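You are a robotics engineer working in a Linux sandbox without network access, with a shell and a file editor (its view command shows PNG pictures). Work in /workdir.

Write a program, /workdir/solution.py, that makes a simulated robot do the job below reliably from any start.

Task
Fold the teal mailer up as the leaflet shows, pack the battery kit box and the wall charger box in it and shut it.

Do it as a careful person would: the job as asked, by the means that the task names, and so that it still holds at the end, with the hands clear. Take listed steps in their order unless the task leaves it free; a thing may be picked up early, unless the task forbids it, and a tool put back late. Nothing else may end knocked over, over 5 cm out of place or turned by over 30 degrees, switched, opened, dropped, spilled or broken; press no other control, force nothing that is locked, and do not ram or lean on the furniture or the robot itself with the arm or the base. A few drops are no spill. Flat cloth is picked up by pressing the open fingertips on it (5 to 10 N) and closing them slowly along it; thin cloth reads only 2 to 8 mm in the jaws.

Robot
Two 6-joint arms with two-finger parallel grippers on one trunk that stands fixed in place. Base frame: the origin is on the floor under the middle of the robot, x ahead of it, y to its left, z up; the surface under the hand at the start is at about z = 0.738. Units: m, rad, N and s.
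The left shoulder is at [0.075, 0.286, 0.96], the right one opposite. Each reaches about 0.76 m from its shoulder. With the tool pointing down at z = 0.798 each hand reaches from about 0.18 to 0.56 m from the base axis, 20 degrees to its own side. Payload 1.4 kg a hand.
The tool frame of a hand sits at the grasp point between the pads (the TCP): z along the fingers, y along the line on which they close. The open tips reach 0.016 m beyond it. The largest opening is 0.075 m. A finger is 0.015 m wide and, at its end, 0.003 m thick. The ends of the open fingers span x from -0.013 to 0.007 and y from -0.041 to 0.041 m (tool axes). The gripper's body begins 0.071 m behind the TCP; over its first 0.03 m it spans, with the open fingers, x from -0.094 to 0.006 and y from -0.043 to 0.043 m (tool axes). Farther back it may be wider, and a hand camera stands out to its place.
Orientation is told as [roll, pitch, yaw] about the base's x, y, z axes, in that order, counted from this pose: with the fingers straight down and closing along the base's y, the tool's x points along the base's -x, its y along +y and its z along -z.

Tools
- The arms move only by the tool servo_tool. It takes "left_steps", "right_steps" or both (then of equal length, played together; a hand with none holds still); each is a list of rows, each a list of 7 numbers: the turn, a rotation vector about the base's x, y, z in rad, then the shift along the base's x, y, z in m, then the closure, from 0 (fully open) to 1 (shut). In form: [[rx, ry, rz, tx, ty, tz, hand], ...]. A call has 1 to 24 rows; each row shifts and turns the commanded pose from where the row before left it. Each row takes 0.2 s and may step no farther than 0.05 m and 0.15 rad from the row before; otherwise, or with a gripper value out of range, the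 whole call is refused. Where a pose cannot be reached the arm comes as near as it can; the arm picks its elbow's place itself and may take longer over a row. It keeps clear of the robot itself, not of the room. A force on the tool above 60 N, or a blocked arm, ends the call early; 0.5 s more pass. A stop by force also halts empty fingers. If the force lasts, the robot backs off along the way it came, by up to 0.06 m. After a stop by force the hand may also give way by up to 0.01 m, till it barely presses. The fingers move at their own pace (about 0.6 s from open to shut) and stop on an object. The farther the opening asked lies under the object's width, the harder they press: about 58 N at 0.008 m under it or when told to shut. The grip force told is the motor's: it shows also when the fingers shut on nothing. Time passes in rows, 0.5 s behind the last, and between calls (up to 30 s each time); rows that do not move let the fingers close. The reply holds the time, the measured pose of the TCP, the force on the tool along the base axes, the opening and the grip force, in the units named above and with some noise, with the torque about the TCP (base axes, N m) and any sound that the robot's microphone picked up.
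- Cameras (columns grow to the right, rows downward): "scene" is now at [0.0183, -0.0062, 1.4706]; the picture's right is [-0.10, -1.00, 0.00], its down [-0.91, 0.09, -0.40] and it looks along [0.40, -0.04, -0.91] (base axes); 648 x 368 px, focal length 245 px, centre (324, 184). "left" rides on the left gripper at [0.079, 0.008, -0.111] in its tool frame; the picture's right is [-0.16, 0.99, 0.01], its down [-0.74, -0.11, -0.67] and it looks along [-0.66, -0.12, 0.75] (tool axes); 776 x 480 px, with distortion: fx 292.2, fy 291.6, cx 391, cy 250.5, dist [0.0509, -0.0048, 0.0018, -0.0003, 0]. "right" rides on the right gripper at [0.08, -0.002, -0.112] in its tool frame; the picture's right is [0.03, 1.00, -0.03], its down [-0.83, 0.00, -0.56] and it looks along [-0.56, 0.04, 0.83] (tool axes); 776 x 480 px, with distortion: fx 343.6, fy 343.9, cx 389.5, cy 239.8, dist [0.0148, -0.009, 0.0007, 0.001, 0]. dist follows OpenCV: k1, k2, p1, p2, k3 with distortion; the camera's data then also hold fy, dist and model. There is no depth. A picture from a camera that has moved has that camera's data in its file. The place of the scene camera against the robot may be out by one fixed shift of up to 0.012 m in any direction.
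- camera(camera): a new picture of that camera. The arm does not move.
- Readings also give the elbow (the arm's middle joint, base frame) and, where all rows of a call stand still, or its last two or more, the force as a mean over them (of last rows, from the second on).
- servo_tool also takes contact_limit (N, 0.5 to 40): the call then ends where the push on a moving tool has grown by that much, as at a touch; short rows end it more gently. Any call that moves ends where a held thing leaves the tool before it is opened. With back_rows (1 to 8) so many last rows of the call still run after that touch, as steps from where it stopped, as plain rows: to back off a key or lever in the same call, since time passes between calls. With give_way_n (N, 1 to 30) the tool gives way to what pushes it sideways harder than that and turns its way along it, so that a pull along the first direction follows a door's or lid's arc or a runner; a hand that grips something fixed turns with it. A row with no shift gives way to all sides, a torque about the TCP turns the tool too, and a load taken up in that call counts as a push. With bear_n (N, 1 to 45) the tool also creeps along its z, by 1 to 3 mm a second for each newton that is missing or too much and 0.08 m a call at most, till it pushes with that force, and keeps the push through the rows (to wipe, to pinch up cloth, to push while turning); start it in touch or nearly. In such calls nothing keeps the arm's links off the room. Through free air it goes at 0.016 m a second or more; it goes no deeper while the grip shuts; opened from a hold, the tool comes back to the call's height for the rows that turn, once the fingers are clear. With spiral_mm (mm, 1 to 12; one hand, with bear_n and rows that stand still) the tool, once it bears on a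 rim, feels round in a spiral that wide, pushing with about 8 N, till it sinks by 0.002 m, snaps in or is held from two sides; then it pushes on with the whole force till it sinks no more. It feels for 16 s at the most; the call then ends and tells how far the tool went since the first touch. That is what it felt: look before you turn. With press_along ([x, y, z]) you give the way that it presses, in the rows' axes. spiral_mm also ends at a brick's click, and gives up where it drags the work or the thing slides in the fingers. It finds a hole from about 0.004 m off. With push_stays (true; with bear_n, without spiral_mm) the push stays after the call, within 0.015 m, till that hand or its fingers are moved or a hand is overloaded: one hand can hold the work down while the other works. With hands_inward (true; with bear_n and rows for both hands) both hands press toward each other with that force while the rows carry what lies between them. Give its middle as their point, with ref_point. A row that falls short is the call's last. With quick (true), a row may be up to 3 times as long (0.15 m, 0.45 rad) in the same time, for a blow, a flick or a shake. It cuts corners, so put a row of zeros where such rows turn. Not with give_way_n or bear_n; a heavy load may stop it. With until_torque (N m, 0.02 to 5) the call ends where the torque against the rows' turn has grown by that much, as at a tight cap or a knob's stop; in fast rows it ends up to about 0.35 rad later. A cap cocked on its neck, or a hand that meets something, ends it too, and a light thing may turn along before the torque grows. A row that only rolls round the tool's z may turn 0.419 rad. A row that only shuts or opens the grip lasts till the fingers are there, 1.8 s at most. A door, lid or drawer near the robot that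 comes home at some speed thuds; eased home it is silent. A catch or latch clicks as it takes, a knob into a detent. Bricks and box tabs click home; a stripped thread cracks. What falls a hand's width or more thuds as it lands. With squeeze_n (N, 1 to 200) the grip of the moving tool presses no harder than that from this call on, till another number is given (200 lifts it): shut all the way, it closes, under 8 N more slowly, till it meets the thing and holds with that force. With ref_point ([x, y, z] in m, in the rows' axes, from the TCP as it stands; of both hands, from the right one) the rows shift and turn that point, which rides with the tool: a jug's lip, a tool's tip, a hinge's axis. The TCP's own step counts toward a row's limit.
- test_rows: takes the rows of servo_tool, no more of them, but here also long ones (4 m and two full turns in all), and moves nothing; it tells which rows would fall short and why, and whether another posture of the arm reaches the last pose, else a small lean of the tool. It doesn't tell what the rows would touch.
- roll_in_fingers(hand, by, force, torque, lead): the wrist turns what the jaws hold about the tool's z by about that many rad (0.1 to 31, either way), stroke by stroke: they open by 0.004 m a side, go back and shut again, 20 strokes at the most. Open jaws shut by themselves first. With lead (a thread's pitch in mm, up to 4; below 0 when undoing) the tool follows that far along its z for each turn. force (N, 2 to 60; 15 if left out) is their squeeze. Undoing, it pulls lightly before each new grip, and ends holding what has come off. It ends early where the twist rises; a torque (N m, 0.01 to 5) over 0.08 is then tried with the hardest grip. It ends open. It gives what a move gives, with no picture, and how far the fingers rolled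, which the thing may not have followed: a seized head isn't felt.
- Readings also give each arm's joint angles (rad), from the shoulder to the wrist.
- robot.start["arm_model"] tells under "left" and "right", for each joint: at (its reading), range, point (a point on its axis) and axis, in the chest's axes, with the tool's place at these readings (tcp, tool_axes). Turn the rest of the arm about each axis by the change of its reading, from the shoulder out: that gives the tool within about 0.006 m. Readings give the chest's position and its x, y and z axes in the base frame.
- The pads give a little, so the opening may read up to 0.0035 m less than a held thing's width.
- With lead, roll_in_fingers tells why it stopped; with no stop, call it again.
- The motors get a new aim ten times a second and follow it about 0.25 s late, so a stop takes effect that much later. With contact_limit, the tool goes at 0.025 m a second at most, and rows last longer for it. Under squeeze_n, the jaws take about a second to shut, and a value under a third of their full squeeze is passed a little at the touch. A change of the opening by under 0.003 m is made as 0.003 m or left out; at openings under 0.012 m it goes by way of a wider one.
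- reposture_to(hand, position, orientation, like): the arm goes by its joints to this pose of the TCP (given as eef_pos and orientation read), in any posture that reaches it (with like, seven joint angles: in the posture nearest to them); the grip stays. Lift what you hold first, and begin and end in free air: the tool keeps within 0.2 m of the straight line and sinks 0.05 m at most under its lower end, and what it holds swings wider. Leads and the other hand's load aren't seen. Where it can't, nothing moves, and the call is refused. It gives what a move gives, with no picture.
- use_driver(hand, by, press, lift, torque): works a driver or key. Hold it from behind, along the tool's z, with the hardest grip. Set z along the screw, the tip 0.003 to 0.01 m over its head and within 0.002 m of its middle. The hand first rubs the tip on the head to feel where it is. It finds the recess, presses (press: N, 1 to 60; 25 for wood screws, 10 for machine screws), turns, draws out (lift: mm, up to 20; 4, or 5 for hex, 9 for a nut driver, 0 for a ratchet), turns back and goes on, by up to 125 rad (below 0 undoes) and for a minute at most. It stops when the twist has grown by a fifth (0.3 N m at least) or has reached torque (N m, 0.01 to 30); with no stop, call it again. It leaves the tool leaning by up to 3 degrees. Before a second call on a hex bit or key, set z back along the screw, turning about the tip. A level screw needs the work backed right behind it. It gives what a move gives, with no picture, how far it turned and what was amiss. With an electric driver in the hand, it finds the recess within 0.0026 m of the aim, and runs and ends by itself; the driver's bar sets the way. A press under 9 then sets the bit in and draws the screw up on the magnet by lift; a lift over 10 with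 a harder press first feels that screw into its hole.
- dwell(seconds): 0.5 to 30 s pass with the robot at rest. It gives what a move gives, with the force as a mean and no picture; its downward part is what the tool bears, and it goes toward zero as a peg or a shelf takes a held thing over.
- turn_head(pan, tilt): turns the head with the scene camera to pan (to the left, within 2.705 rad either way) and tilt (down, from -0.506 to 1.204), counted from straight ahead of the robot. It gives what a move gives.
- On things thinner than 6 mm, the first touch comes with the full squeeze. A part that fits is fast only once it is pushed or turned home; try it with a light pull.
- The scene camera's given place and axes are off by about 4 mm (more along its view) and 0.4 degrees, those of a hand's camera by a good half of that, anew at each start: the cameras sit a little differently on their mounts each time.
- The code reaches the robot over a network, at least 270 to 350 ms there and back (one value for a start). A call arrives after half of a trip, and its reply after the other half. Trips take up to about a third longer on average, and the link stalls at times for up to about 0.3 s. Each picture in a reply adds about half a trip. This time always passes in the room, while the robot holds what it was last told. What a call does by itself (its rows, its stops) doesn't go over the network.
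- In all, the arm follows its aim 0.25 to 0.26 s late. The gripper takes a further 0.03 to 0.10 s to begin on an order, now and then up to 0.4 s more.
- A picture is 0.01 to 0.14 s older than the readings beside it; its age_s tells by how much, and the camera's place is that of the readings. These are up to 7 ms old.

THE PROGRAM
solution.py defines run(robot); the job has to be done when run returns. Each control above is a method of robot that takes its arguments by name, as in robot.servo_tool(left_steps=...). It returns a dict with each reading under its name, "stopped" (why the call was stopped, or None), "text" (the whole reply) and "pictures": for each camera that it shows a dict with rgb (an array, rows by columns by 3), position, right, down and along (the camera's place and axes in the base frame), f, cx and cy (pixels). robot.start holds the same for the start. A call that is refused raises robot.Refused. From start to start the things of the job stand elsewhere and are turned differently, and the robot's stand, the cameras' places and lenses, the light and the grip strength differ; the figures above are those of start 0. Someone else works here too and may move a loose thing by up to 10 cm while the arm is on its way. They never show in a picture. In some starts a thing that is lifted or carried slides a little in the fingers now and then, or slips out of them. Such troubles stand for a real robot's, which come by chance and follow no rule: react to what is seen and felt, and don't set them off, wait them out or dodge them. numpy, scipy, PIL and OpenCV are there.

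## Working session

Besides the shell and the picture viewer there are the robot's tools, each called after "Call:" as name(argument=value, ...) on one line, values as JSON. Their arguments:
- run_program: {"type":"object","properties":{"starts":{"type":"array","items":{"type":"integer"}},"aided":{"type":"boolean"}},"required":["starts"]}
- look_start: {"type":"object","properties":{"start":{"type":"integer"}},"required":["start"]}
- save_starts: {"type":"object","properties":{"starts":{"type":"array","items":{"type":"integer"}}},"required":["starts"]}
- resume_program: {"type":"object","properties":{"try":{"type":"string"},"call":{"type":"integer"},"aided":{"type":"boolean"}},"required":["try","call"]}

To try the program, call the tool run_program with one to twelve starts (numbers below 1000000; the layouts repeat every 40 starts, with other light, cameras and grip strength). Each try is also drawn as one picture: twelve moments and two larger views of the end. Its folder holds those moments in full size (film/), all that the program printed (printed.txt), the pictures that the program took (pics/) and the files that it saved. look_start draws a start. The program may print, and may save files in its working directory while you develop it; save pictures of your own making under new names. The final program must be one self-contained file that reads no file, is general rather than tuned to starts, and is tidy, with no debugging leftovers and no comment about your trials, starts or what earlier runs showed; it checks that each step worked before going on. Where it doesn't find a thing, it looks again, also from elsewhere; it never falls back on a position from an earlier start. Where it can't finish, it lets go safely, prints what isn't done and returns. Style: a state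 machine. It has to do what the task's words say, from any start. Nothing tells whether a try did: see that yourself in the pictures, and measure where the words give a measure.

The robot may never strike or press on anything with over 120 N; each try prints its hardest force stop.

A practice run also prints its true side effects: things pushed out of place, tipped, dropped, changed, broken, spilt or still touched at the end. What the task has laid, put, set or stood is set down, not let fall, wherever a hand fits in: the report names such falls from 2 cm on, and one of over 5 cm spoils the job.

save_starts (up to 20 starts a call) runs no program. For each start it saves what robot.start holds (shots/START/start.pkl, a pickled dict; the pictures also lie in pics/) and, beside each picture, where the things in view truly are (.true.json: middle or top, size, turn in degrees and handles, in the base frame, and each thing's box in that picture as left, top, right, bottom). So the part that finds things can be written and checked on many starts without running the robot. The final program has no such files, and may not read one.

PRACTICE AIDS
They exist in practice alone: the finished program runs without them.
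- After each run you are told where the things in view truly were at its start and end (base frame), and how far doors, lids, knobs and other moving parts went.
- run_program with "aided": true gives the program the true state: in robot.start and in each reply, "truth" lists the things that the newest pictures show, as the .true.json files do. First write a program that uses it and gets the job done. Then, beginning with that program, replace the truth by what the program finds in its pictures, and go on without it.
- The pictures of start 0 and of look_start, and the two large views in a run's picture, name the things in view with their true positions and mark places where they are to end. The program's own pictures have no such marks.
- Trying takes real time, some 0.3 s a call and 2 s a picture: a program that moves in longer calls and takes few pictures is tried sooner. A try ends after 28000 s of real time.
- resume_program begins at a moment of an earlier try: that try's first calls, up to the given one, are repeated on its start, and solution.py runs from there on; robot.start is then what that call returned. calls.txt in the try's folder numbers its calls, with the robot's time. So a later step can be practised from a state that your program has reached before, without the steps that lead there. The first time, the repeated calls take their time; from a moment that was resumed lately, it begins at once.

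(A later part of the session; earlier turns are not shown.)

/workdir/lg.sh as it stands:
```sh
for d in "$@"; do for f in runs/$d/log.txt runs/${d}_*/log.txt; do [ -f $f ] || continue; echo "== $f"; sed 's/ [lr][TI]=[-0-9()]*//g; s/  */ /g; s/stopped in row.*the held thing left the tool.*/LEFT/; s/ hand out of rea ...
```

```bash
cd /workdir; python3 sx.py 144
```

```text
start32 drag.l 108:lf.l rf.l rb.r cb.r cb.r cf.r cbe.l cbe.l tfe.l cbe.r tfe.r ls.l ls.r 335:sb.r(B10@6) 347:FS.l *cc 369:FS.r *cc drag.l tw.l tw.l tw.l tw.l tw.l tw.l Not done: left twist wing did not work, so the mailer is not END done 576 real 1839 cpu 169 | 0.69 lW=-80
start33 drag.l drag.l 127:lf.l rf.r rb.r cb.l cb.l cf.l cbe.l tfe.l cbe.r tfe.r ls.l ls.r sb.l 344:FS.l *cc 369:FS.r *cc tw.l tw.r tf.r 499:lw.l TUCK.l ?flap=105(89) END done 541 real 1678 cpu 125 | 0.80 lid=92 flap=105(89) lW=88 rW=88
start34 drag.l 154:lf.l lift_ear.r 189:lf.r rf.r drag.r !![place: fingers have caught something] hold_base.l hold_base.r hold_base.r drag.r !![place: fingers have caught something] hold_base.l rb.r drag.r !![place: fingers have caught something] cb.r drag.r cb.l cf.r cbe.l tfe.l cbe.r tfe.r ls.l ls.r ls.r sb.l 559:FS.l 594:FS.l !![sides: something is in way of fingers] 614:FS.l !![sides: (left hand): force on tool passed its limit at 62 N ] 638:FS.l(R9@2,T7@2) *cc 663:FS.r !![sides: something is in way of fingers] END clear 685 real 1882 cpu 181 | 0.79
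start36 drag.l 108:lf.r !![walls: finger has slipped off card] lift_ear.r 145:lf.r rf.r drag.l rb.r drag.l cb.r cf.l cb.r cbe.l tfe.l cbe.r tfe.r ls.l ls.r sb.r 389:FS.l *cc 415:FS.r *cc tw.l tw.r tf.r 545:lw.l TUCK.r ?flap=105(89) END done 593 real 1803 cpu 150 | 0.78 lid=93 flap=105(89)
start38 drag.l 148:lf.l drag.l drag.l rf.r drag.r rb.r drag.r cb.r cb.r cf.l cbe.l cbe.l tfe.l cbe.r tfe.r ls.l ls.r sb.r 447:FS.l 478:FS.l drag.l 520:FS.l *cc !![sides: (left hand): force on tool passed its limit at 74 N ] drag.l ll.r 574:FS.r !![sides: finger has slipped off card] 602:FS.r *cc tw.l tw.l tw.l tw.l tw.l tw.l Not done: left twist wing did not work, so the mailer is not END done 793 real 2427 cpu 221 | 0.69 lW=-80
start54 drag.l drag.l 165:lf.l rf.l drag.l rb.r drag.r drag.r cb.r drag.r cb.l cf.r cbe.l cbe.l tfe.l cbe.r tfe.r ls.l ls.r sb.r 466:FS.l *cc ll.r 511:FS.r !![sides: (right hand): arm was blocked; commanded pose is now ] *cc 548:FS.r !![sides: (right hand): arm was blocked ] 574:FS.r !![sides: (right hand): arm was blocked; commanded pose is now ] 605:FS.r !![sides: (right hand): arm was blocked ] 634:FS.r !![sides: (right hand): arm was blocked ] 663:FS.r !![sides: (right hand): arm was blocked ] END clear 692 real 2040 cpu 191 | 0.71
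start57 dc.l dc.l !![clear: mailer has been moved] drag.l 218:lf.r drag.l drag.l drag.l rf.l rb.r cb.r cb.r cf.r drag.r cf.l drag.l cbe.l tfe.l cbe.r tfe.r ls.l ls.r sb.l 536:FS.l *cc ll.r 579:FS.r *cc !![sides: (left hand): force on tool passed its limit at 60 N ] drag.l tw.l tw.r tf.r 730:lw.l TUCK.r ?flap=105(89) END done 779 real 2269 cpu 212 | 0.80 @383,62/3.7 lid=94(90) flap=105(89)
start67 drag.l 108:lf.r rf.r drag.l drag.l drag.l drag.r rb.r drag.r cb.r cf.l cbe.l tfe.l cbe.r tfe.r ls.l ls.r sb.r 383:FS.l *cc ll.r 422:FS.r *cc drag.l !![pack: (right hand): held thing left tool; commanded pose is ] tw.l tw.r tf.r 624:lw.l TUCK.r ?flap=105(89) END done 671 real 1985 cpu 204 | 0.79 lid=93 flap=105(89)
```

```bash
cd /workdir && sh lg.sh 144_start32 | grep -A1 "twist_wing\|crease_back_ear l" | head -n 8 | cut -c1-200; sh lg.sh 144_start38 | grep "twist_wing\|crease_back_ear l" | head -n 4 | cut -c1-200;  sh lg.sh 144_start54 | grep -A5 "^511" | cut -c1-220;  sh lg.sh 144_start38 | grep -A11 "^447" | cut -c1-220; sed -n '/^def twist(/,/^def twist_flap/p' src/h_folds.py | tail -n 12
```

```text
218 PLAN crease_back_ear l[-2,8,59,-14,17,62,-12,45,16,52,27,-42,16] r[0,200,85,35] > 0.85 lBE=0 lW=-80 rW=-4
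234 PLAN crease_back_ear l[-2,8,59,-14,16,62,-12,45,16,52,27,-42,16] r[0,200,85,35] > 0.89 B=64 lBE=83
250 PLAN twist_front_ear l[0,15] r[0,200,85,35] > 0.89 lFE=83
--
470 PLAN twist_wing l[2,222,59,17] r[-30,42,25] > 0.70 lW=-80
487 PLAN twist_wing l[3,222,59,17] r[-30,42,25] > 0.69 @421,62/0.9 lW=-80
504 PLAN twist_wing l[3,222,59,17] r[-30,42,25] > 0.70 lW=-80
521 PLAN twist_wing l[3,222,59,17] r[-30,42,25] > 0.68 lW=-79
317 PLAN crease_back_ear l[-2,8,59,-15,17,62,-15,47,17,52,27,-42,15] r[0,200,85,35] > 0.86 lBE=1 lW=-79 rW=-3
334 PLAN crease_back_ear l[-2,8,59,-15,17,62,-15,47,17,52,27,-42,15] r[0,200,85,35] > 0.87 B=66 lBE=79
687 PLAN twist_wing l[3,222,57,14] r[-30,42,25] > 0.69 lW=-80
704 PLAN twist_wing l[3,222,57,15] r[-30,42,25] > 0.68 lW=-80
511 PLAN fold_side r[9,17,34,48]O3@1 l[-13,33,41,26,3] B3@23
 [533] stopped in row 5 (right hand): the arm was blocked
!! sides: stopped in row 5 (right hand): the arm was blocked
 [534] heard: click, click > 0.82 rFE=83(90) rBE=82(90) rO=90 > 0.70 rFE=83(90) rBE=82(90)
548 PLAN fold_side r[12,18,34,57] l[-2,24,29,30,5] B4@12
 [559] stopped in row 6 (right hand): the arm was blocked (hand on something outside)
447 PLAN fold_side l[9,14,34,57] r[-14,35,38,29,8]
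 [458] LEFT > 0.84 lO=49
478 PLAN fold_side l[16,18,34,55]M3@7 r[-13,35,41,28,10] > 0.84 @450,61/-7.0 lO=50
506 PLAN drag l[45,15,84] > 0.83 @428,67/-0.9
520 PLAN fold_side l[6,18,35,55]M3@7 r[-13,35,44,27,12]
 [531] heard: click, click
 [531] stopped in row 3 (left hand): the force on the tool passed its limit at 74 N (the readings are from after the 
!! sides: stopped in row 3 (left hand): the force on the tool passed its limit at 74 N (the readings are from after the stop) > 0.89 @447,56/-7.3 F=88 B=88 lBE=79(90) lO=90 > 0.82 lFE=84(90) lBE=79(90)
546 PLAN drag l[-30,42,25] > 0.77 @423,69/-0.5
561 PLAN lean_lid r[240,60,89,30,-36] l[-30,42,25] > 0.77 lid=-2
574 PLAN fold_side r[9,20,34,48]M3@4 l[-14,34,41,24,5] B5@23
!! sides: the finger has slipped off the card > 0.83 rO=46 > 0.78
    farthest.pause = 4
    return [around.shifted(-0.035 * around.pose[:3, 2], exact=True), around, replace(around, opening=0, pause=2), *shut,
            end, end.shifted(-0.035 * end.pose[:3, 2])]


def twist_wing(m, pick, hand):
    wing, lid = hand + " wing", pick(3, 8)
    return twist(m, hand, wing, (pick(222, 10), 138), m.bent({wing: 0, "lid": 90 - m.angles["back"]}),
                 (90, pick(50, 20), 0), [{wing: angle, "lid": lid} for angle in (pick(20, 12), 45, 70, 90, 108, 80, 55)])


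def twist_flap(m, pick, hand, goal=138):
```

```bash
cd /workdir && wc -l src/*.py && cat src/h_folds.py
```

```text
    95 src/a_math.py
   272 src/b_arm.py
    76 src/c_vision.py
   168 src/d_blank.py
   264 src/e_rig.py
   166 src/f_track.py
    73 src/f_ucarton.py
    61 src/f_vtable.py
   181 src/g_plan.py
   532 src/h_folds.py
   134 src/i_room.py
   660 src/m_job.py
   109 src/z_dev.py
  2791 total


# ---------------------------------------------------------------- motions of one hand
# Each is told for the right hand, in the mailer's axes, in mm, degrees and N, and is mirrored for the left.

SPRING_BACK = (10, 55, 95, 138, 180), (0, 20, 46, 75, 105)
SPRUNG_SIDE = 50, 40, 67
MISSED_TUCK = {"lid": 76, "flap": 42}


def kept(angle):
    """The angle that a fresh crease springs back to."""
    return np.interp(angle, *SPRING_BACK)


def bend_for(angle):
    return np.interp(angle, *SPRING_BACK[::-1])


def tips_at(m, hand, point, heading, tilt, roll, offset=0.0):
    mirror = -SIDE[hand]
    return pose(point, m.level @ attitude(mirror * heading, tilt, mirror * roll)) @ pose([0, mirror * offset * MM, 0])


def against(m, panel, face, tips, opening=0.0, also=(), finger=0):
    """The pose shifted along a panel's normal until the fingers just touch its inner (1) or outer (-1) face."""
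    balls = fingers(opening)
    balls = carry(tips, balls[balls[:, 1] * finger >= 0])
    beyond, height = (a[[NAMES.index(name) for name in (panel, *also)]] for a in m.locate(balls[:, :3]))
    depth = (balls[:, 3] + HALF_CARD - face * height - 3 * beyond).max()
    return pose(m.vector(panel, 0, 0, face * depth)) @ tips


def astride(m, hand, first, second, tilt, **changes):
    """A stop with each fingertip on the outside of a panel; first and second give the panel and the spot on it."""
    a, b = (m.point(panel, x, SIDE[hand] * y, -1.5) for panel, x, y in (first, second))
    x, y, z = m.level.T @ (a - b) * [1, -SIDE[hand], 1] / MM
    opening = np.sqrt(x * x + y * y + z * z)
    tips = tips_at(m, hand, (a + b) / 2, np.arctan2(-x, y) / DEG, tilt, np.arcsin(z / opening) / DEG)
    for panel, finger in ((first[0], -SIDE[hand]), (second[0], SIDE[hand])) * 2:
        tips = against(m, panel, -1, tips, opening, finger=finger)
    return replace(Stop(tips, opening, mailer=m, touch=(first[0], second[0]), speed=0.05), **changes)


def look_at(m, target, distance, heading, pick, hand):
    """Point the hand's camera at a point, so that it shows beyond the fingertips. The heading is the robot's."""
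    turn = attitude(-SIDE[hand] * pick(heading, 30), pick(20, 15))
    eye = target - pick(distance, 80) * MM * (turn @ rotv(-pick(20, 5) * DEG * EY) @ EZ)
    return [Stop(pose(eye, turn) @ pose([-0.08, 0, 0.127]), mailer=m)]


def watch(m, pick, hand):
    return look_at(m, m.point("base", 30, 0, 40), 400, 80, pick, hand)


SURVEY = ((0.39, 0.06, 0.19, 40, 0), (0.32, 0.21, 0.10, 55, 15), (0.51, 0.21, 0.11, 100, -10), (0.49, 0.06, 0.13, 10, 20),
          (0.41, -0.04, 0.10, 95, -20), (0.32, -0.01, 0.10, 45, 0), (0.38, 0.10, 0.09, -20, 0), (0.38, 0.35, 0.15, 80, 0))


def survey(m, x, y, z, heading, roll, pick, hand):
    """One of the poses, spread over the working space, from which the hand's camera sees much of the flat blank."""
    point = x, np.clip(m.place[1, 3], -0.15, 0.15) + SIDE[hand] * pick(y, 0.04), m.place[2, 3] + z
    return [Stop(pose(point, attitude(-SIDE[hand] * pick(heading, 20), pick(8, 35), -SIDE[hand] * pick(roll, 15))), mailer=m)]


def hold_down(m, hand, panel, x, y, turn, opening=0.0, force=18.0):
    """Press a panel onto the table; a base that is tipped up is led down."""
    def stop(now):
        tips = tips_at(m, hand, now.point(panel, x, SIDE[hand] * y), *turn)
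        return Stop(against(now, panel, 1, tips, opening), opening, mailer=now, touch=(panel, "table"), speed=0.05)

    tilts = [m.tilt] if panel == "back" else np.linspace(0, m.tilt, int(1.8 + m.tilt / 15))[::-1]
    down = [stop(m.lying(tilt)) for tilt in tilts]
    return [down[0].shifted(0.035 * EZ), *down, replace(down[-1], force=-force * EZ)]


def hold_back(m, pick, hand, aside=(60, 40)):
    return hold_down(m.tipped(m.angles["back"]), hand, "back", pick(106, 8), pick(*aside),
                     (pick(90, 40), pick(-15, 35), pick(5, 25)), force=28)


def hold_back_middle(m, pick, hand):
    return hold_back(m, pick, hand, (35, 55))


def hold_base(m, pick, hand):
    return hold_down(m, hand, "base", pick(5, 20), pick(0, 60), (pick(60, 60), pick(25, 20), pick(-20, 25)))


def hold_inside(m, pick, hand):
    return hold_down(m, hand, "base", pick(-12, 25), pick(35, 30), (pick(45, 60), pick(26, 20), pick(12, 30)))


def hold_side(m, pick, hand):
    return hold_down(m, hand, hand + " inner", pick(0, 15), pick(200, 10), (pick(85, 30), pick(35, 12), 0), WIDE, 28)


def hold_corner(diagonal, m, pick, hand):
    """Set the fingertips on the table in the corner between an ear and a side wall; two opposite corners cage the blank."""
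    heading, tilt = pick(30, 110), pick(5, 22)

    def stop(room, height=0.0, **changes):
        point = m.point("base", diagonal * SIDE[hand] * (67 + room), SIDE[hand] * (166 + room), height - 1.5 + 0.1 * abs(tilt))
        return Stop(tips_at(m, hand, point, heading, tilt, 0), mailer=m, touch=(*side_parts(hand), "table"), speed=0.05, **changes)

    return [stop(15, 40), stop(15, 12, exact=True), stop(15, force=-2 * EZ), stop(5, force=-2.5 * EZ)]


def hold_front(m, pick, hand):
    """Pinch the front wall from above. As the pads set it more upright, the base slides back under them."""
    y, tilt, upright = SIDE[hand] * pick(45, 20), pick(15, 30), pick(max(m.angles["front"], 62), 24)

    def stop(angle, opening, **changes):
        now = m.bent({"front": angle})
        now = Mailer(pose((m.point("front", -128, y) - now.point("front", -128, y)) * [1, 1, 0]) @ m.place, now.angles)
        tips = tips_at(m, hand, now.point("front", -128, y), 90, tilt, upright - 90) @ pose(0.009 * EZ)
        return Stop(tips, opening, mailer=now, touch=("front",), speed=0.06, **changes)

    around = stop(m.angles["front"], 50)
    return [around.shifted(0.05 * EZ), around.shifted(0.025 * EZ), around, stop(upright, 0, pause=2)]


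def drag(hold, way, pick, hand):
    """Slide the mailer through a list of its poses."""
    *down, held = hold(way[0], pick, hand)
    held.force = np.multiply(held.force, not held.clasp)
    moves = [now.place @ inv(way[0].place) for now in way]
    spots = [apply(move, held.pose[:3, 3]) for move in moves]
    pulls = [held.force - 0.6 * held.force[2] * unit(b - a) for a, b in zip(spots, spots[1:])]

    def moved(stop, move, **changes):
        return replace(stop, pose=move @ stop.pose, mailer=Mailer(move @ stop.mailer.place, stop.mailer.angles), pause=0, **changes)

    return [*down, held, *(moved(held, move, force=pull) for move, pull in zip(moves[1:], pulls)),
            *(moved(stop, moves[-1]) for stop in (held, *down[::-1]))]


def lift_edge(bend, panel, edge, hinge, heading, finger, resistance, hard, goal, pick, hand):
    """Press one pad against the edge of a lying panel and lift it by friction, so that its crease keeps an angle.

    Only the very end of the pad gets hold, and only if it stands nearly upright and its lower corner leads."""
    m, tilt = bend(0), pick(11, 12)
    axle = m.point("base", *hinge, -1)
    span = m.point(panel, *edge, -1) - axle
    radius, out = np.linalg.norm(span), unit(span)

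    def stop(angle, inward=0.0, upward=0.0, opening=59.0, speed=0.05, **changes):
        ray, lift = (np.cos(a * DEG) * out + np.sin(a * DEG) * EZ for a in (angle, angle + 90))
        tips = tips_at(m, hand, axle + radius * ray + 0.1 * tilt * MM * EZ, heading, tilt, 5 * finger, 29.5 * finger)
        return Stop(tips, opening, upward * lift - inward * ray, bend(angle), (panel, "front", "base", "table"), speed=speed, **changes)

    down, rest = stop(0, opening=WIDE), kept(goal - 4)
    return [down.shifted(0.03 * EZ), down.shifted(0.01 * EZ, exact=True), down.shifted(0.001 * EZ), stop(0, 0, -2),
            stop(0, hard, -3, pause=1), stop(0.2 / radius, hard, 1, speed=0.02),
            stop(0.7 / radius, hard, 0.6 * resistance, speed=0.03, then="check_hold"),
            *(stop(angle, hard, resistance) for angle in np.linspace(1.3 / radius, goal, 3)),
            stop((goal + rest) / 2, 0.4 * hard, 0.4 * resistance), stop(rest), stop(rest).shifted(0.012 * out), stop(rest).shifted(0.02 * out + 0.03 * EZ)]


def lift_ear(m, pick, hand):
    """Leave a front ear slightly bent, so that the pad gets a deeper hold at its root."""
    ear, x, side = hand + " front ear", pick(-94, 12), SIDE[hand]
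    return lift_edge(lambda a: m.bent({ear: a}), ear, (x, side * 166.4), (x, side * 105), -14, 1, 1, 6, 55, pick, hand)


def lift_front(m, pick, hand):
    panel, x, y = (hand + " front ear", -132, 118) if m.angles[hand + " front ear"] > 6 else ("front", -135.5, pick(40, 45))
    return lift_edge(m.tipped, panel, (x, SIDE[hand] * y), (66.4, SIDE[hand] * y), pick(109, 7), -1, 2, 7, 35, pick, hand)


def raise_front(m, pick, hand):
    """Swing the base up about the back wall's crease; then pinch the front wall and keep it upright while the base comes down."""
    y, swing, tilt, rolls = SIDE[hand] * pick(55, 28), pick(74, 8), pick(15, 25), (pick(-20, 16), pick(-15, 25))
    start = m.angles["back"]

    def stop(now, lean, opening=0.0, aside=0.0, **changes):
        tips = tips_at(m, hand, now.point("front", -135.5, y), 90, tilt, lean, aside) @ pose(0.016 * EZ)
        tips[2, 3] = max(tips[2, 3], m.hinge[2] + 0.005)
        return Stop(tips, opening, mailer=now, touch=("front", "table"), speed=0.06, **changes)

    def pushed(angle, lift=0.0):
        now = m.tipped(angle).bent({"front": m.angles["front"] + 3.5 * lift})
        force = now.vector("base", lift / np.tan((angle + 15) * DEG), 0, lift)
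        return stop(now, np.interp(angle, [25, 70], rolls), 46, -24, force=force)

    def pinched(back, front, tipped=None, **changes):
        now = m.bent({"back": back, "front": front}).lying(back if tipped is None else tipped)
        return stop(now, now.tilt + front - 90, held=tipped is None, **changes)

    before, back = pushed(start).shifted(-0.012 * m.level[:, 0]), kept(swing)
    sprung = stop(m.bent({"back": back, "front": kept(95)}).lying(), -12, 44, held=False)
    return [before.shifted(0.035 * EZ), replace(before, then="steady"), pushed(start),
            *(pushed(angle, np.interp(angle, [start, bend_for(start)], [0.7, 1.9])) for angle in np.linspace(start + 4, swing, 6)),
            pushed(64, 1.4), pinched(62, 5, pause=2, then="check_pinch"), pinched(50, 35), pinched(back + 5, 55),
            pinched(back, 75, 17), pinched(back, 95, 0, force=-2 * EZ), sprung, sprung.shifted(0.07 * EZ)]


def push_over(m, crease, panel, knots, goal, moment, hand, leave, flex={}, rest=None, firm=180):
    """Lead a panel round a crease to the goal with shut fingers, and let it spring back.

    Each knot gives an angle, the spot on the panel and the hand's turn there. The hand comes and goes by the
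    shift leave, in the panel's axes. Other creases flex meanwhile by the angles given. From the angle firm on,
    the push is fitted to the card's stiffness at each stop."""
    start = m.angles[crease]
    rest = rest or max(start, kept(goal))
    angles, *columns = np.array(knots, float).T

    def stop(angle, load=0.0):
        now = m.bent({crease: angle} | {name: m.angles[name] + by(angle) * load for name, by in flex.items()})
        x, y, *turn = (np.interp(angle, angles, column) for column in columns)
        y *= SIDE[hand]
        tips = against(now, panel, -1, tips_at(m, hand, now.point(panel, x, y), *turn),
                       also=[name for name in flex if PANELS[name].parent == panel])
        lever = (np.r_[x, y, 0] * MM - PANELS[crease].crease) @ PANELS[crease].out
        return Stop(tips, 0, now.vector(panel, 0, 0, load * moment / lever), now, (panel, *flex),
                    exact=angle == goal or (load == 1 and angle > firm))

    def off(at):
        near = at.shifted(at.mailer.vector(panel, 0, 0, -0.008))
        return [near, near.shifted(at.mailer.vector(panel, leave[0], SIDE[hand] * leave[1], 0) * MM, touch=())]

    there = [stop(angle, np.interp(angle, [start, bend_for(start) + 1, bend_for(start) + 12], [0, 0.4, 1]))
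             for angle in (*np.linspace(start, goal - 8, 4 + int((goal - start) / 30)), goal)]
    back = [stop(angle) for angle in np.linspace(goal, rest - 8, 4)[1:]]
    away = off(back[-1])
    away[-1].mailer = m.bent({crease: rest})
    return off(there[0])[::-1] + there + back + away


def crease_front(m, pick, hand, goal=150):
    y, heading, tilt = pick(-35, 12), pick(90, 30), pick(20, 20)
    knots = (45, -120, y, heading, tilt, pick(-23, 20)), (150, -114, y, heading, tilt, pick(-20, 15))
    return push_over(m, "front", "front", knots, goal, 0.28, hand, (-35, 0), firm=95)


def stand_front(m, pick, hand):
    spot = -118, pick(-20, 30), pick(90, 30), pick(20, 20), pick(-22, 20)
    return push_over(m, "front", "front", [(0, *spot)], 95, 0.08, hand, (-35, 0), rest=87)


def raise_back(m, pick, hand):
    knots = ((20, pick(203, 20), pick(134, 5), pick(3, 30), pick(22, 25), pick(62, 12)),
             (80, pick(182, 10), pick(116, 12), pick(10, 30), pick(8, 25), pick(68, 15)))
    return push_over(m, "back", hand + " wing", knots, 100, 0.35, hand, (0, 60),
                     {"lid": lambda a: 6, hand + " wing": lambda a: 6})


def crease_back(m, pick, hand, goal=150):
    """Push on the wing at first, where there is room, and in the end on the wall itself, so that the lid stays straight."""
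    first = pick(186, 6), pick(120, 6)
    knots = ((44, *first, pick(12, 30), pick(18, 25), pick(66, 12)), (85, *first, pick(18, 30), pick(12, 25), pick(62, 20)),
             (128, pick(132, 2), pick(82, 4), pick(15, 40), pick(0, 25), pick(40, 25)))
    return push_over(m, "back", "lid", knots, goal, 0.36, hand, (0, 60),
                     {"lid": lambda a: 4, hand + " wing": lambda a: 2, hand + " back ear": lambda a: 0})


def stand_back(m, pick, hand):
    spot = pick(195, 25), pick(125, 12), pick(12, 30), pick(10, 25), pick(62, 20)
    return push_over(m, "back", hand + " wing", [(0, *spot)], 93, 0.1, hand, (0, 60),
                     {"lid": lambda a: 2, hand + " wing": lambda a: 2}, 87)


def twist_front_ear(m, pick, hand, goal=158):
    """Take the ear from above and turn it in; the hand keeps the limp wall in place."""
    ear, tilt, first = hand + " front ear", pick(0, 15), max(m.angles[hand + " front ear"], pick(15, 15))

    def stop(angle, opening, wall=84.0, facing=None, **changes):
        now = m.bent({ear: angle, "front": wall})
        turn = rotv((wall - 90) * DEG * EY) @ attitude(SIDE[hand] * (90 - (facing or angle)), tilt)
        tips = pose(now.point(ear, -111, SIDE[hand] * 146), m.level @ turn)
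        return Stop(tips, opening, mailer=now, touch=(ear, "front"), **changes)

    around, sprung = stop(m.angles[ear], 40, m.angles["front"], first), stop(92, 36)
< truncated lines 289-298 >
... 28),
                     {"back": lambda a: np.interp(a, [60, 90, 150], [82, 78, 68]) - m.angles["back"]})


def lift_side(m, pick, hand):
    outer, top, inner = side_parts(hand)[:3]
    x, side = pick(0, 8), SIDE[hand]
    return lift_edge(lambda a: m.bent({outer: 0, top: 0.4 * a, inner: 0.6 * a}), inner, (x, side * 250), (x, side * 181),
                     -14, 1, 2.8, 8.4, 54, pick, hand)


def pull_side(m, pick, hand):
    """Take an inner wall that stands up by itself and draw the outer wall off the table with it."""
    outer, top, inner = side_parts(hand)[:3]
    up, crest, over = (m.angles[name] for name in (outer, top, inner))
    return twist(m, hand, inner, (pick(0, 25), 232), m.bent({outer: 0, top: 0, inner: 90}), (0, pick(20, 25), 0),
                 [{outer: angle, top: share * crest, inner: share * over}
                  for angle, share in ((up, 1), (45, 0.5), (65, 0.25), (86, 0), (65, 0.2), (45, 0.4))])


def side_parts(side):
    return [f"{side} {name}" for name in ("outer", "top", "inner", "front ear", "back ear")]


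def latch(m, hand, x, tilt):
    """Squeeze the doubled wall shut; then one fingertip keeps its foot in place while the palm presses the tabs home."""
    def stop(z, opening, force=0.0, roll=0.0, **changes):
        tips = tips_at(m, hand, m.point("base", x, SIDE[hand] * (105 - 0.5 * roll), z), 0, tilt, roll)
        return Stop(tips, opening, force * m.vector("base", 0.15, 0, -1), m, (*side_parts(hand), "base", "table", "front"),
                    side_parts(hand), speed=0.05, at=(0.008, 0, -0.087), **changes)

    return [stop(12, 20, 3), stop(12, 0, 3, pause=3, then="ratchet"), stop(13, 12.5, pause=2), stop(7, 12.5, 3, -5),
            stop(6, 12.5, 40, -5, pause=4, then="press_home"), stop(13, 16), stop(14, 44), stop(95, 44)]


def fold_side(m, pick, hand):
    """Crease the outer wall with shut fingers near its top and let it spring back, so that the fingers are free to open.

    Then one finger rolls the inner wall over while the other backs the outer."""
    outer, top, inner = side_parts(hand)[:3]
    side, x, first, last, lean = SIDE[hand], pick(12, 8), pick(18, 25), pick(34, 2), pick(55, 8)
    touch = (outer, top, inner, hand + " front ear", hand + " back ear", "table")

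    def shape(up, over):
        return m.bent({outer: up, top: (crest := np.interp(over, [0, 45, 90, 145, 180], [0, 20, 55, 78, 85])), inner: over - crest})

    def pushed(up, over, y, force, opening=0.0, roll=lean, **changes):
        now = shape(up, over)
        tips = tips_at(m, hand, now.point(inner, x, side * y), 0, np.interp(up, [0, 90], [first, last]), roll, -opening / 2)
        tips = against(now, inner, -1, tips, opening)
        tips[2, 3] = max(tips[2, 3], m.place[2, 3] + 0.002)
        return Stop(tips, opening, now.vector(inner, 0, 0, force), now, touch, speed=0.06, **changes)

    def pinched(over, back, front, up=90, **changes):
        now = shape(up, over)
        a, b = now.point(outer, x, side * back, np.interp(over, [115, 145], [-4.5, -1.5])), now.point(inner, x, side * front, -1.5)
        tips = tips_at(m, hand, (a + b) / 2, 0, last, np.arcsin(unit(b - a)[2]) / DEG)
        return Stop(tips, np.linalg.norm(b - a) / MM, -3 * EZ, now, touch, speed=0.05, **changes)

    def rolling(up, over):
        return [pushed(up, over, 227, 0, 70, 50), pushed((up + 87) / 2, over + 12, 227, 1.2, 70, 50),
                pushed(87, max(62, over + 15), 227, 2, 70, 48, then="check_hold"), pushed(89, max(80, over + 18), 227, 2, 70, 42)]

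    up, over = m.angles[outer], m.angles[top] + m.angles[inner]
    if over > 85:
        around = pinched(over, 140, 225, up)
        around.force, around.opening = (0, 0, 0), min(around.opening + 10, WIDE)
        begin = [around.shifted(-back * around.pose[:3, 2], exact=back == 0.015) for back in (0.05, 0.015, 0)]
        begin.append(pinched(max(over - 10, 95), 138, 227, (up + 86) / 2))
    elif up >= 32:
        begin = rolling(up, over)
        begin[:0] = [begin[0].shifted(m.vector(inner, 0, 0, -back), exact=back < 0.02) for back in (0.035, 0.012)]
    else:
        under = pushed(up, over, 238, 0, exact=True)
        under.pose[2, 3] = max(m.place[2, 3] + 0.0015, under.pose[2, 3] - 0.01)
        before = under.shifted(m.vector("base", 0, side * 0.026, 0))
        begin = [before.shifted(0.03 * EZ, exact=False), before, under, pushed(0, 44, 228, 1),
                 pushed(0, 56, 201, 2), *(pushed(angle, 52, 201, 2.5) for angle in (20, 42, 64)),
                 pushed(84, 49, 202, 2.5, 0, 50), pushed(62, 42, 202, 1), pushed(38, 33, 204, 0), *rolling(40, 34)]
    return [*begin, pinched(105, 135, 230, 86), pinched(125, 131, 235, 86), pinched(140, 127, 240, 88),
            pinched(150, 123, 244, pause=1), *latch(shape(90, 180), hand, x, last)]


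def hold_wall(m, pick, hand):
    """Pinch the finished side wall and press it onto the table."""
    tips = tips_at(m, hand, m.point("base", pick(-30, 18), SIDE[hand] * 105, pick(42, 10)), 0, pick(25, 25), 0)
    around = Stop(tips, 32, mailer=m, touch=side_parts(hand))
    shut = replace(around, opening=4, clasp=around.touch)
    return [around.shifted(0.05 * EZ), around, shut, replace(shut, force=-12 * EZ)]


def lean_lid(m, pick, hand):
    """Push back a lid that hangs over the box."""
    x, y, turn = pick(240, 15), SIDE[hand] * pick(60, 30), (pick(90, 40), pick(30, 25), pick(-35, 20))

    def stop(lid, force=0.0):
        now = m.bent({"lid": lid})
        tips = against(now, "lid", 1, tips_at(m, hand, now.point("lid", x, y), *turn), also=["flap"])
        return Stop(tips, 0, now.vector("lid", 0, 0, -force), now, ("lid", "flap"))

    first, last, off = stop(m.angles["lid"]), stop(-5), m.vector("base", -0.02, 0, 0)
    return [first.shifted(off), first, stop(-8, 1), stop(-20, 2), last, last.shifted(off)]


def twist(m, hand, panel, spot, upright, turn, states):
    """Pinch a panel at a spot, lead it through the states and let go. The turn is the hand's in the upright state."""
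    spot = spot[0], SIDE[hand] * spot[1]
    hold = inv(upright.frames[panel]) @ tips_at(m, hand, upright.point(panel, *spot), *turn)
    shut = [Stop(now.frames[panel] @ hold, 0, mailer=now, touch=(panel,)) for now in map(m.bent, states)]
    around = shut[0].shifted(m.point(panel, *spot) - shut[0].pose[:3, 3], opening=40, mailer=m)
    end = replace(shut[-1], opening=36)
    farthest = max(shut, key=lambda stop: stop.mailer.angles[panel])
    farthest.pause = 4
    return [around.shifted(-0.035 * around.pose[:3, 2], exact=True), around, replace(around, opening=0, pause=2), *shut,
            end, end.shifted(-0.035 * end.pose[:3, 2])]


def twist_wing(m, pick, hand):
    wing, lid = hand + " wing", pick(3, 8)
    return twist(m, hand, wing, (pick(222, 10), 138), m.bent({wing: 0, "lid": 90 - m.angles["back"]}),
                 (90, pick(50, 20), 0), [{wing: angle, "lid": lid} for angle in (pick(20, 12), 45, 70, 90, 108, 80, 55)])


def twist_flap(m, pick, hand, goal=138):
    """Turn the flap as far as the wrist goes; from there the upper fingertip alone pushes it on."""
    lean, y = pick(-8, 12), pick(42, 35)
    states = (3, pick(22, 10)), (0, 45), (lean / 2, 65), (lean, 85), (lean, 100)
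    *turned, last = twist(m, hand, "flap", (309, y), m.bent({"flap": 0, "lid": 90 - m.angles["back"]}),
                          (90, pick(25, 35), 0), [{"lid": lid, "flap": flap} for lid, flap in states])[:-2]

    def pushed(angle, force, opening=40, lid=lean, **changes):
        now = m.bent({"lid": lid, "flap": angle})
        tips = pose(now.point("flap", 309, SIDE[hand] * y, -1.5), last.pose[:3, :3]) @ pose([0, SIDE[hand] * -opening / 2 * MM, 0])
        return Stop(against(now, "flap", -1, tips, opening, finger=SIDE[hand]), opening, now.vector("flap", 0.3 * force, 0, force),
                    now, ("flap",), speed=0.05, **changes)

    sprung = pushed(kept(goal), 0, lid=2)
    return [*turned, replace(last, pause=0), pushed(102, 4, 16), pushed(108, 4), pushed(goal - 14, 4.5), pushed(goal, 5, exact=True),
            pushed(105, 1, lid=lean / 2), sprung, sprung.shifted(-0.045 * last.pose[:3, 2])]


def lead_wings(m, pick, hand):
    """Together with the other hand: press the wings in and bring the lid down till they are between the side walls."""
    wing, inboard, tilts = hand + " wing", pick(62, 12), (pick(15, 30), pick(35, 30))

    def stop(lid, angle, inward=3.0, down=3.0):
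        now = m.bent({"lid": lid, "left wing": angle, "right wing": angle})
        return astride(now, hand, ("lid", 254, inboard), (wing, 233, np.interp(lid, [55, 74], [130, 110])), np.interp(lid, [0, 60], tilts),
                       force=now.vector(wing, 0, 0, inward) - down * EZ, touch=(wing, "flap", "lid"))

    lid, away = m.angles["lid"], m.vector("base", 0, SIDE[hand], 1)
    first, last = stop(lid, m.angles[wing], 0, 0), stop(62, 89, 0, 0)
    return [first.shifted(0.025 * away), first.shifted(0.008 * away, exact=True), first, stop(lid + 3, 80, 1.5, 0.5),
            stop(lid + 8, 102, 3, 2), stop(22, 102), stop(36, 102), stop(55, 100), stop(74, 93, 1, 2.5), last,
            last.shifted(0.03 * away)]


def hold_rim(m, pick, hand):
    """Press on the top of the side wall, next to the wing."""
    tips = tips_at(m, hand, m.point("base", pick(15, 15), SIDE[hand] * 102.5, 72), pick(0, 30), pick(20, 25), pick(38, 12))
    down = Stop(tips, mailer=m, touch=(*side_parts(hand), hand + " wing", "lid"), speed=0.05)
    return [down.shifted(m.vector("base", 0, SIDE[hand] * 0.025, 0.025)),
            down.shifted(m.vector("base", 0, SIDE[hand] * 0.002, 0.008), exact=True), down, replace(down, force=-16 * EZ)]


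def tuck_flap(m, pick, hand):
    """One finger bends the flap in while the other brings the lid down and presses it shut."""
    y, tilt, shut = pick(10, 35), pick(25, 25), 180 - m.angles["back"]

    def stop(above, flap, inward=0.0, down=0.0, **changes):
        return astride(m.bent({"lid": shut - above, "flap": flap}), hand, ("flap", 308, y), ("lid", 238, y), tilt,
                       force=m.vector("base", inward, 0, -down), **changes)

    def pressed(above, force=0.0, **changes):
        now = m.bent({"lid": shut - above, "flap": 95})
        tips = tips_at(m, hand, now.point("lid", 238, SIDE[hand] * y, -1.5), 90, tilt, -8 - above, 27)
        return Stop(against(now, "lid", -1, tips, 54, finger=SIDE[hand]), 54, -force * EZ, now, ("lid", "flap", "front"),
                    speed=0.05, trimmed=False, **changes)

    # Only friction holds the lid down, and it may spring up meanwhile.
    above, flap = min(shut - m.angles["lid"], 43), m.angles["flap"]
    sprung, last = stop(60, flap), pressed(0)
    return [sprung.shifted(0.025 * EZ), sprung, stop(above + 3, flap, then="steady"), stop(above, flap + 3, 0, 1),
            stop(41, 100, 2, 2), stop(39, 119, 4, 3, then="steady"), stop(31, 119, 4, 3.5, then="steady"),
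            stop(22, 117, 4, 3.5), pressed(14, 4), pressed(7, 6),
            pressed(0, 12, pause=3), last, last.shifted(0.04 * EZ)]


def press_lid(m, pick, hand):
    """Press a lid whose flap is in the box all the way down."""
    y, turn, shut = SIDE[hand] * pick(0, 30), (pick(70, 50), pick(20, 25), pick(-8, 20)), 183 - m.angles["back"]

    def stop(lid, force=0.0, **changes):
        now = m.bent({"lid": lid, "flap": 88 + 0.6 * (shut - lid)})
        tips = against(now, "lid", -1, tips_at(m, hand, now.point("lid", 245, y), *turn))
        return Stop(tips, 0, -force * EZ, now, ("lid", "flap", "front"), speed=0.05, **changes)

    first, last = stop(m.angles["lid"]), stop(shut)
    return [first.shifted(0.04 * EZ), first.shifted(0.015 * EZ, exact=True), first, stop(shut, 4), stop(shut, 12, pause=5),
            last, last.shifted(0.05 * EZ)]


def lift_lid(m, pick, hand, goal=38):
    """Raise the lid again with one finger under the edge of its flap."""
    y, tilt, roll = SIDE[hand] * pick(25, 35), pick(22, 25), pick(-45, 10)

    def stop(lid, under, force=0.0, **changes):
        now = m.bent({"lid": lid})
        tips = tips_at(m, hand, now.point("flap", 327, y, 1.5), 90, tilt, roll, -WIDE / 2) @ pose(under * MM * EZ)
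        return Stop(tips, WIDE, force * EZ, now, ("flap",), speed=0.05, **changes)

    lid, below = m.angles["lid"], m.vector("base", -0.008, 0, -0.008)
    return [stop(lid, -30).shifted(below), stop(lid, -8, exact=True).shifted(below), stop(lid, 18).shifted(below),
            *(stop(angle, 18, 1.5) for angle in np.linspace(lid, goal, 4)), stop(goal, -25)]


def shift_carton(m, goal, packing, carton, pick, hand):
    """Go down beside a box, and later down to its goal. The hand heads along their x; to pack, it leans back from the lid."""
    tilt, height = pick(33, 7) if packing else pick(15, 40), 0.09 if m.contains(goal[:3, 3]) else 0.035
    low = max(0.005 + 0.005 * np.sin(abs(tilt) * DEG), carton.size[2] - 0.017)
    hold = pose([0.006 * np.tan(tilt * DEG) - 0.003, 0, low], attitude(0, tilt))
    around = Stop(carton.place @ hold, WIDE, mailer=m, touch=(carton.name, "table"), speed=0.06)
    there = replace(around, pose=goal @ hold, opening=carton.size[1] / MM + 8, touch=(*CARTONS, *NAMES, "table"))
    return [around.shifted(0.05 * EZ), around.shifted(0.032 * EZ, exact=True), replace(around, exact=True),
            there.shifted(height * EZ), there]


def nudge_carton(m, goal, carton, pick, hand):
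    """With shut fingers, push a box that lies too near the robot's deck for a grip away from it."""
    way = unit(goal[:3, 3] - carton.place[:3, 3])
    behind = 0.008 * EZ - way / (2 * np.abs(way @ carton.place[:3, :3]) / (carton.size + 0.016)).max()
    turn = attitude(-SIDE[hand] * pick(80, 60), pick(15, 30), -SIDE[hand] * pick(25, 25))
    first, last = (Stop(pose(place[:3, 3] + behind, turn), mailer=m, touch=(carton.name, "table"), speed=0.05)
                   for place in (pose(-0.008 * way) @ carton.place, goal))
    return [first.shifted(0.06 * EZ + 0.02 * way), first.shifted(0.028 * EZ, exact=True), first, last,
            last.shifted(-0.006 * way), last.shifted(0.06 * EZ)]


def draw_carton(m, goal, carton, pick, hand):
    """Hook both fingertips over the far edge of a box that lies too far off for a grip, and draw it nearer."""
    far = far_side(carton, hand)
    hold = pose(carton.size * (far / 2 + EZ), attitude(np.arctan2(far[1], far[0]) / DEG, pick(32, 20))) @ pose([-0.006, 0, 0.011])
    opening, beyond = 0.5 * (carton.size[1::-1] @ np.abs(far[:2])) / MM, pose(0.007 * far)

    def stop(u, off=np.eye(4), force=(0, 0, 0)):
        return Stop(blend(carton.place, goal, u) @ off @ hold, opening, force, m, (carton.name, "table"), speed=0.05)

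    first, last, pull = stop(0, beyond), stop(1, beyond), unit(goal[:3, 3] - carton.place[:3, 3]) - EZ
    return [first.shifted(0.045 * EZ), first.shifted(0.02 * EZ, exact=True), replace(first, then="steady"),
            *(stop(u, force=pull) for u in (0, 0.5, 1)), last, last.shifted(0.045 * EZ)]
```

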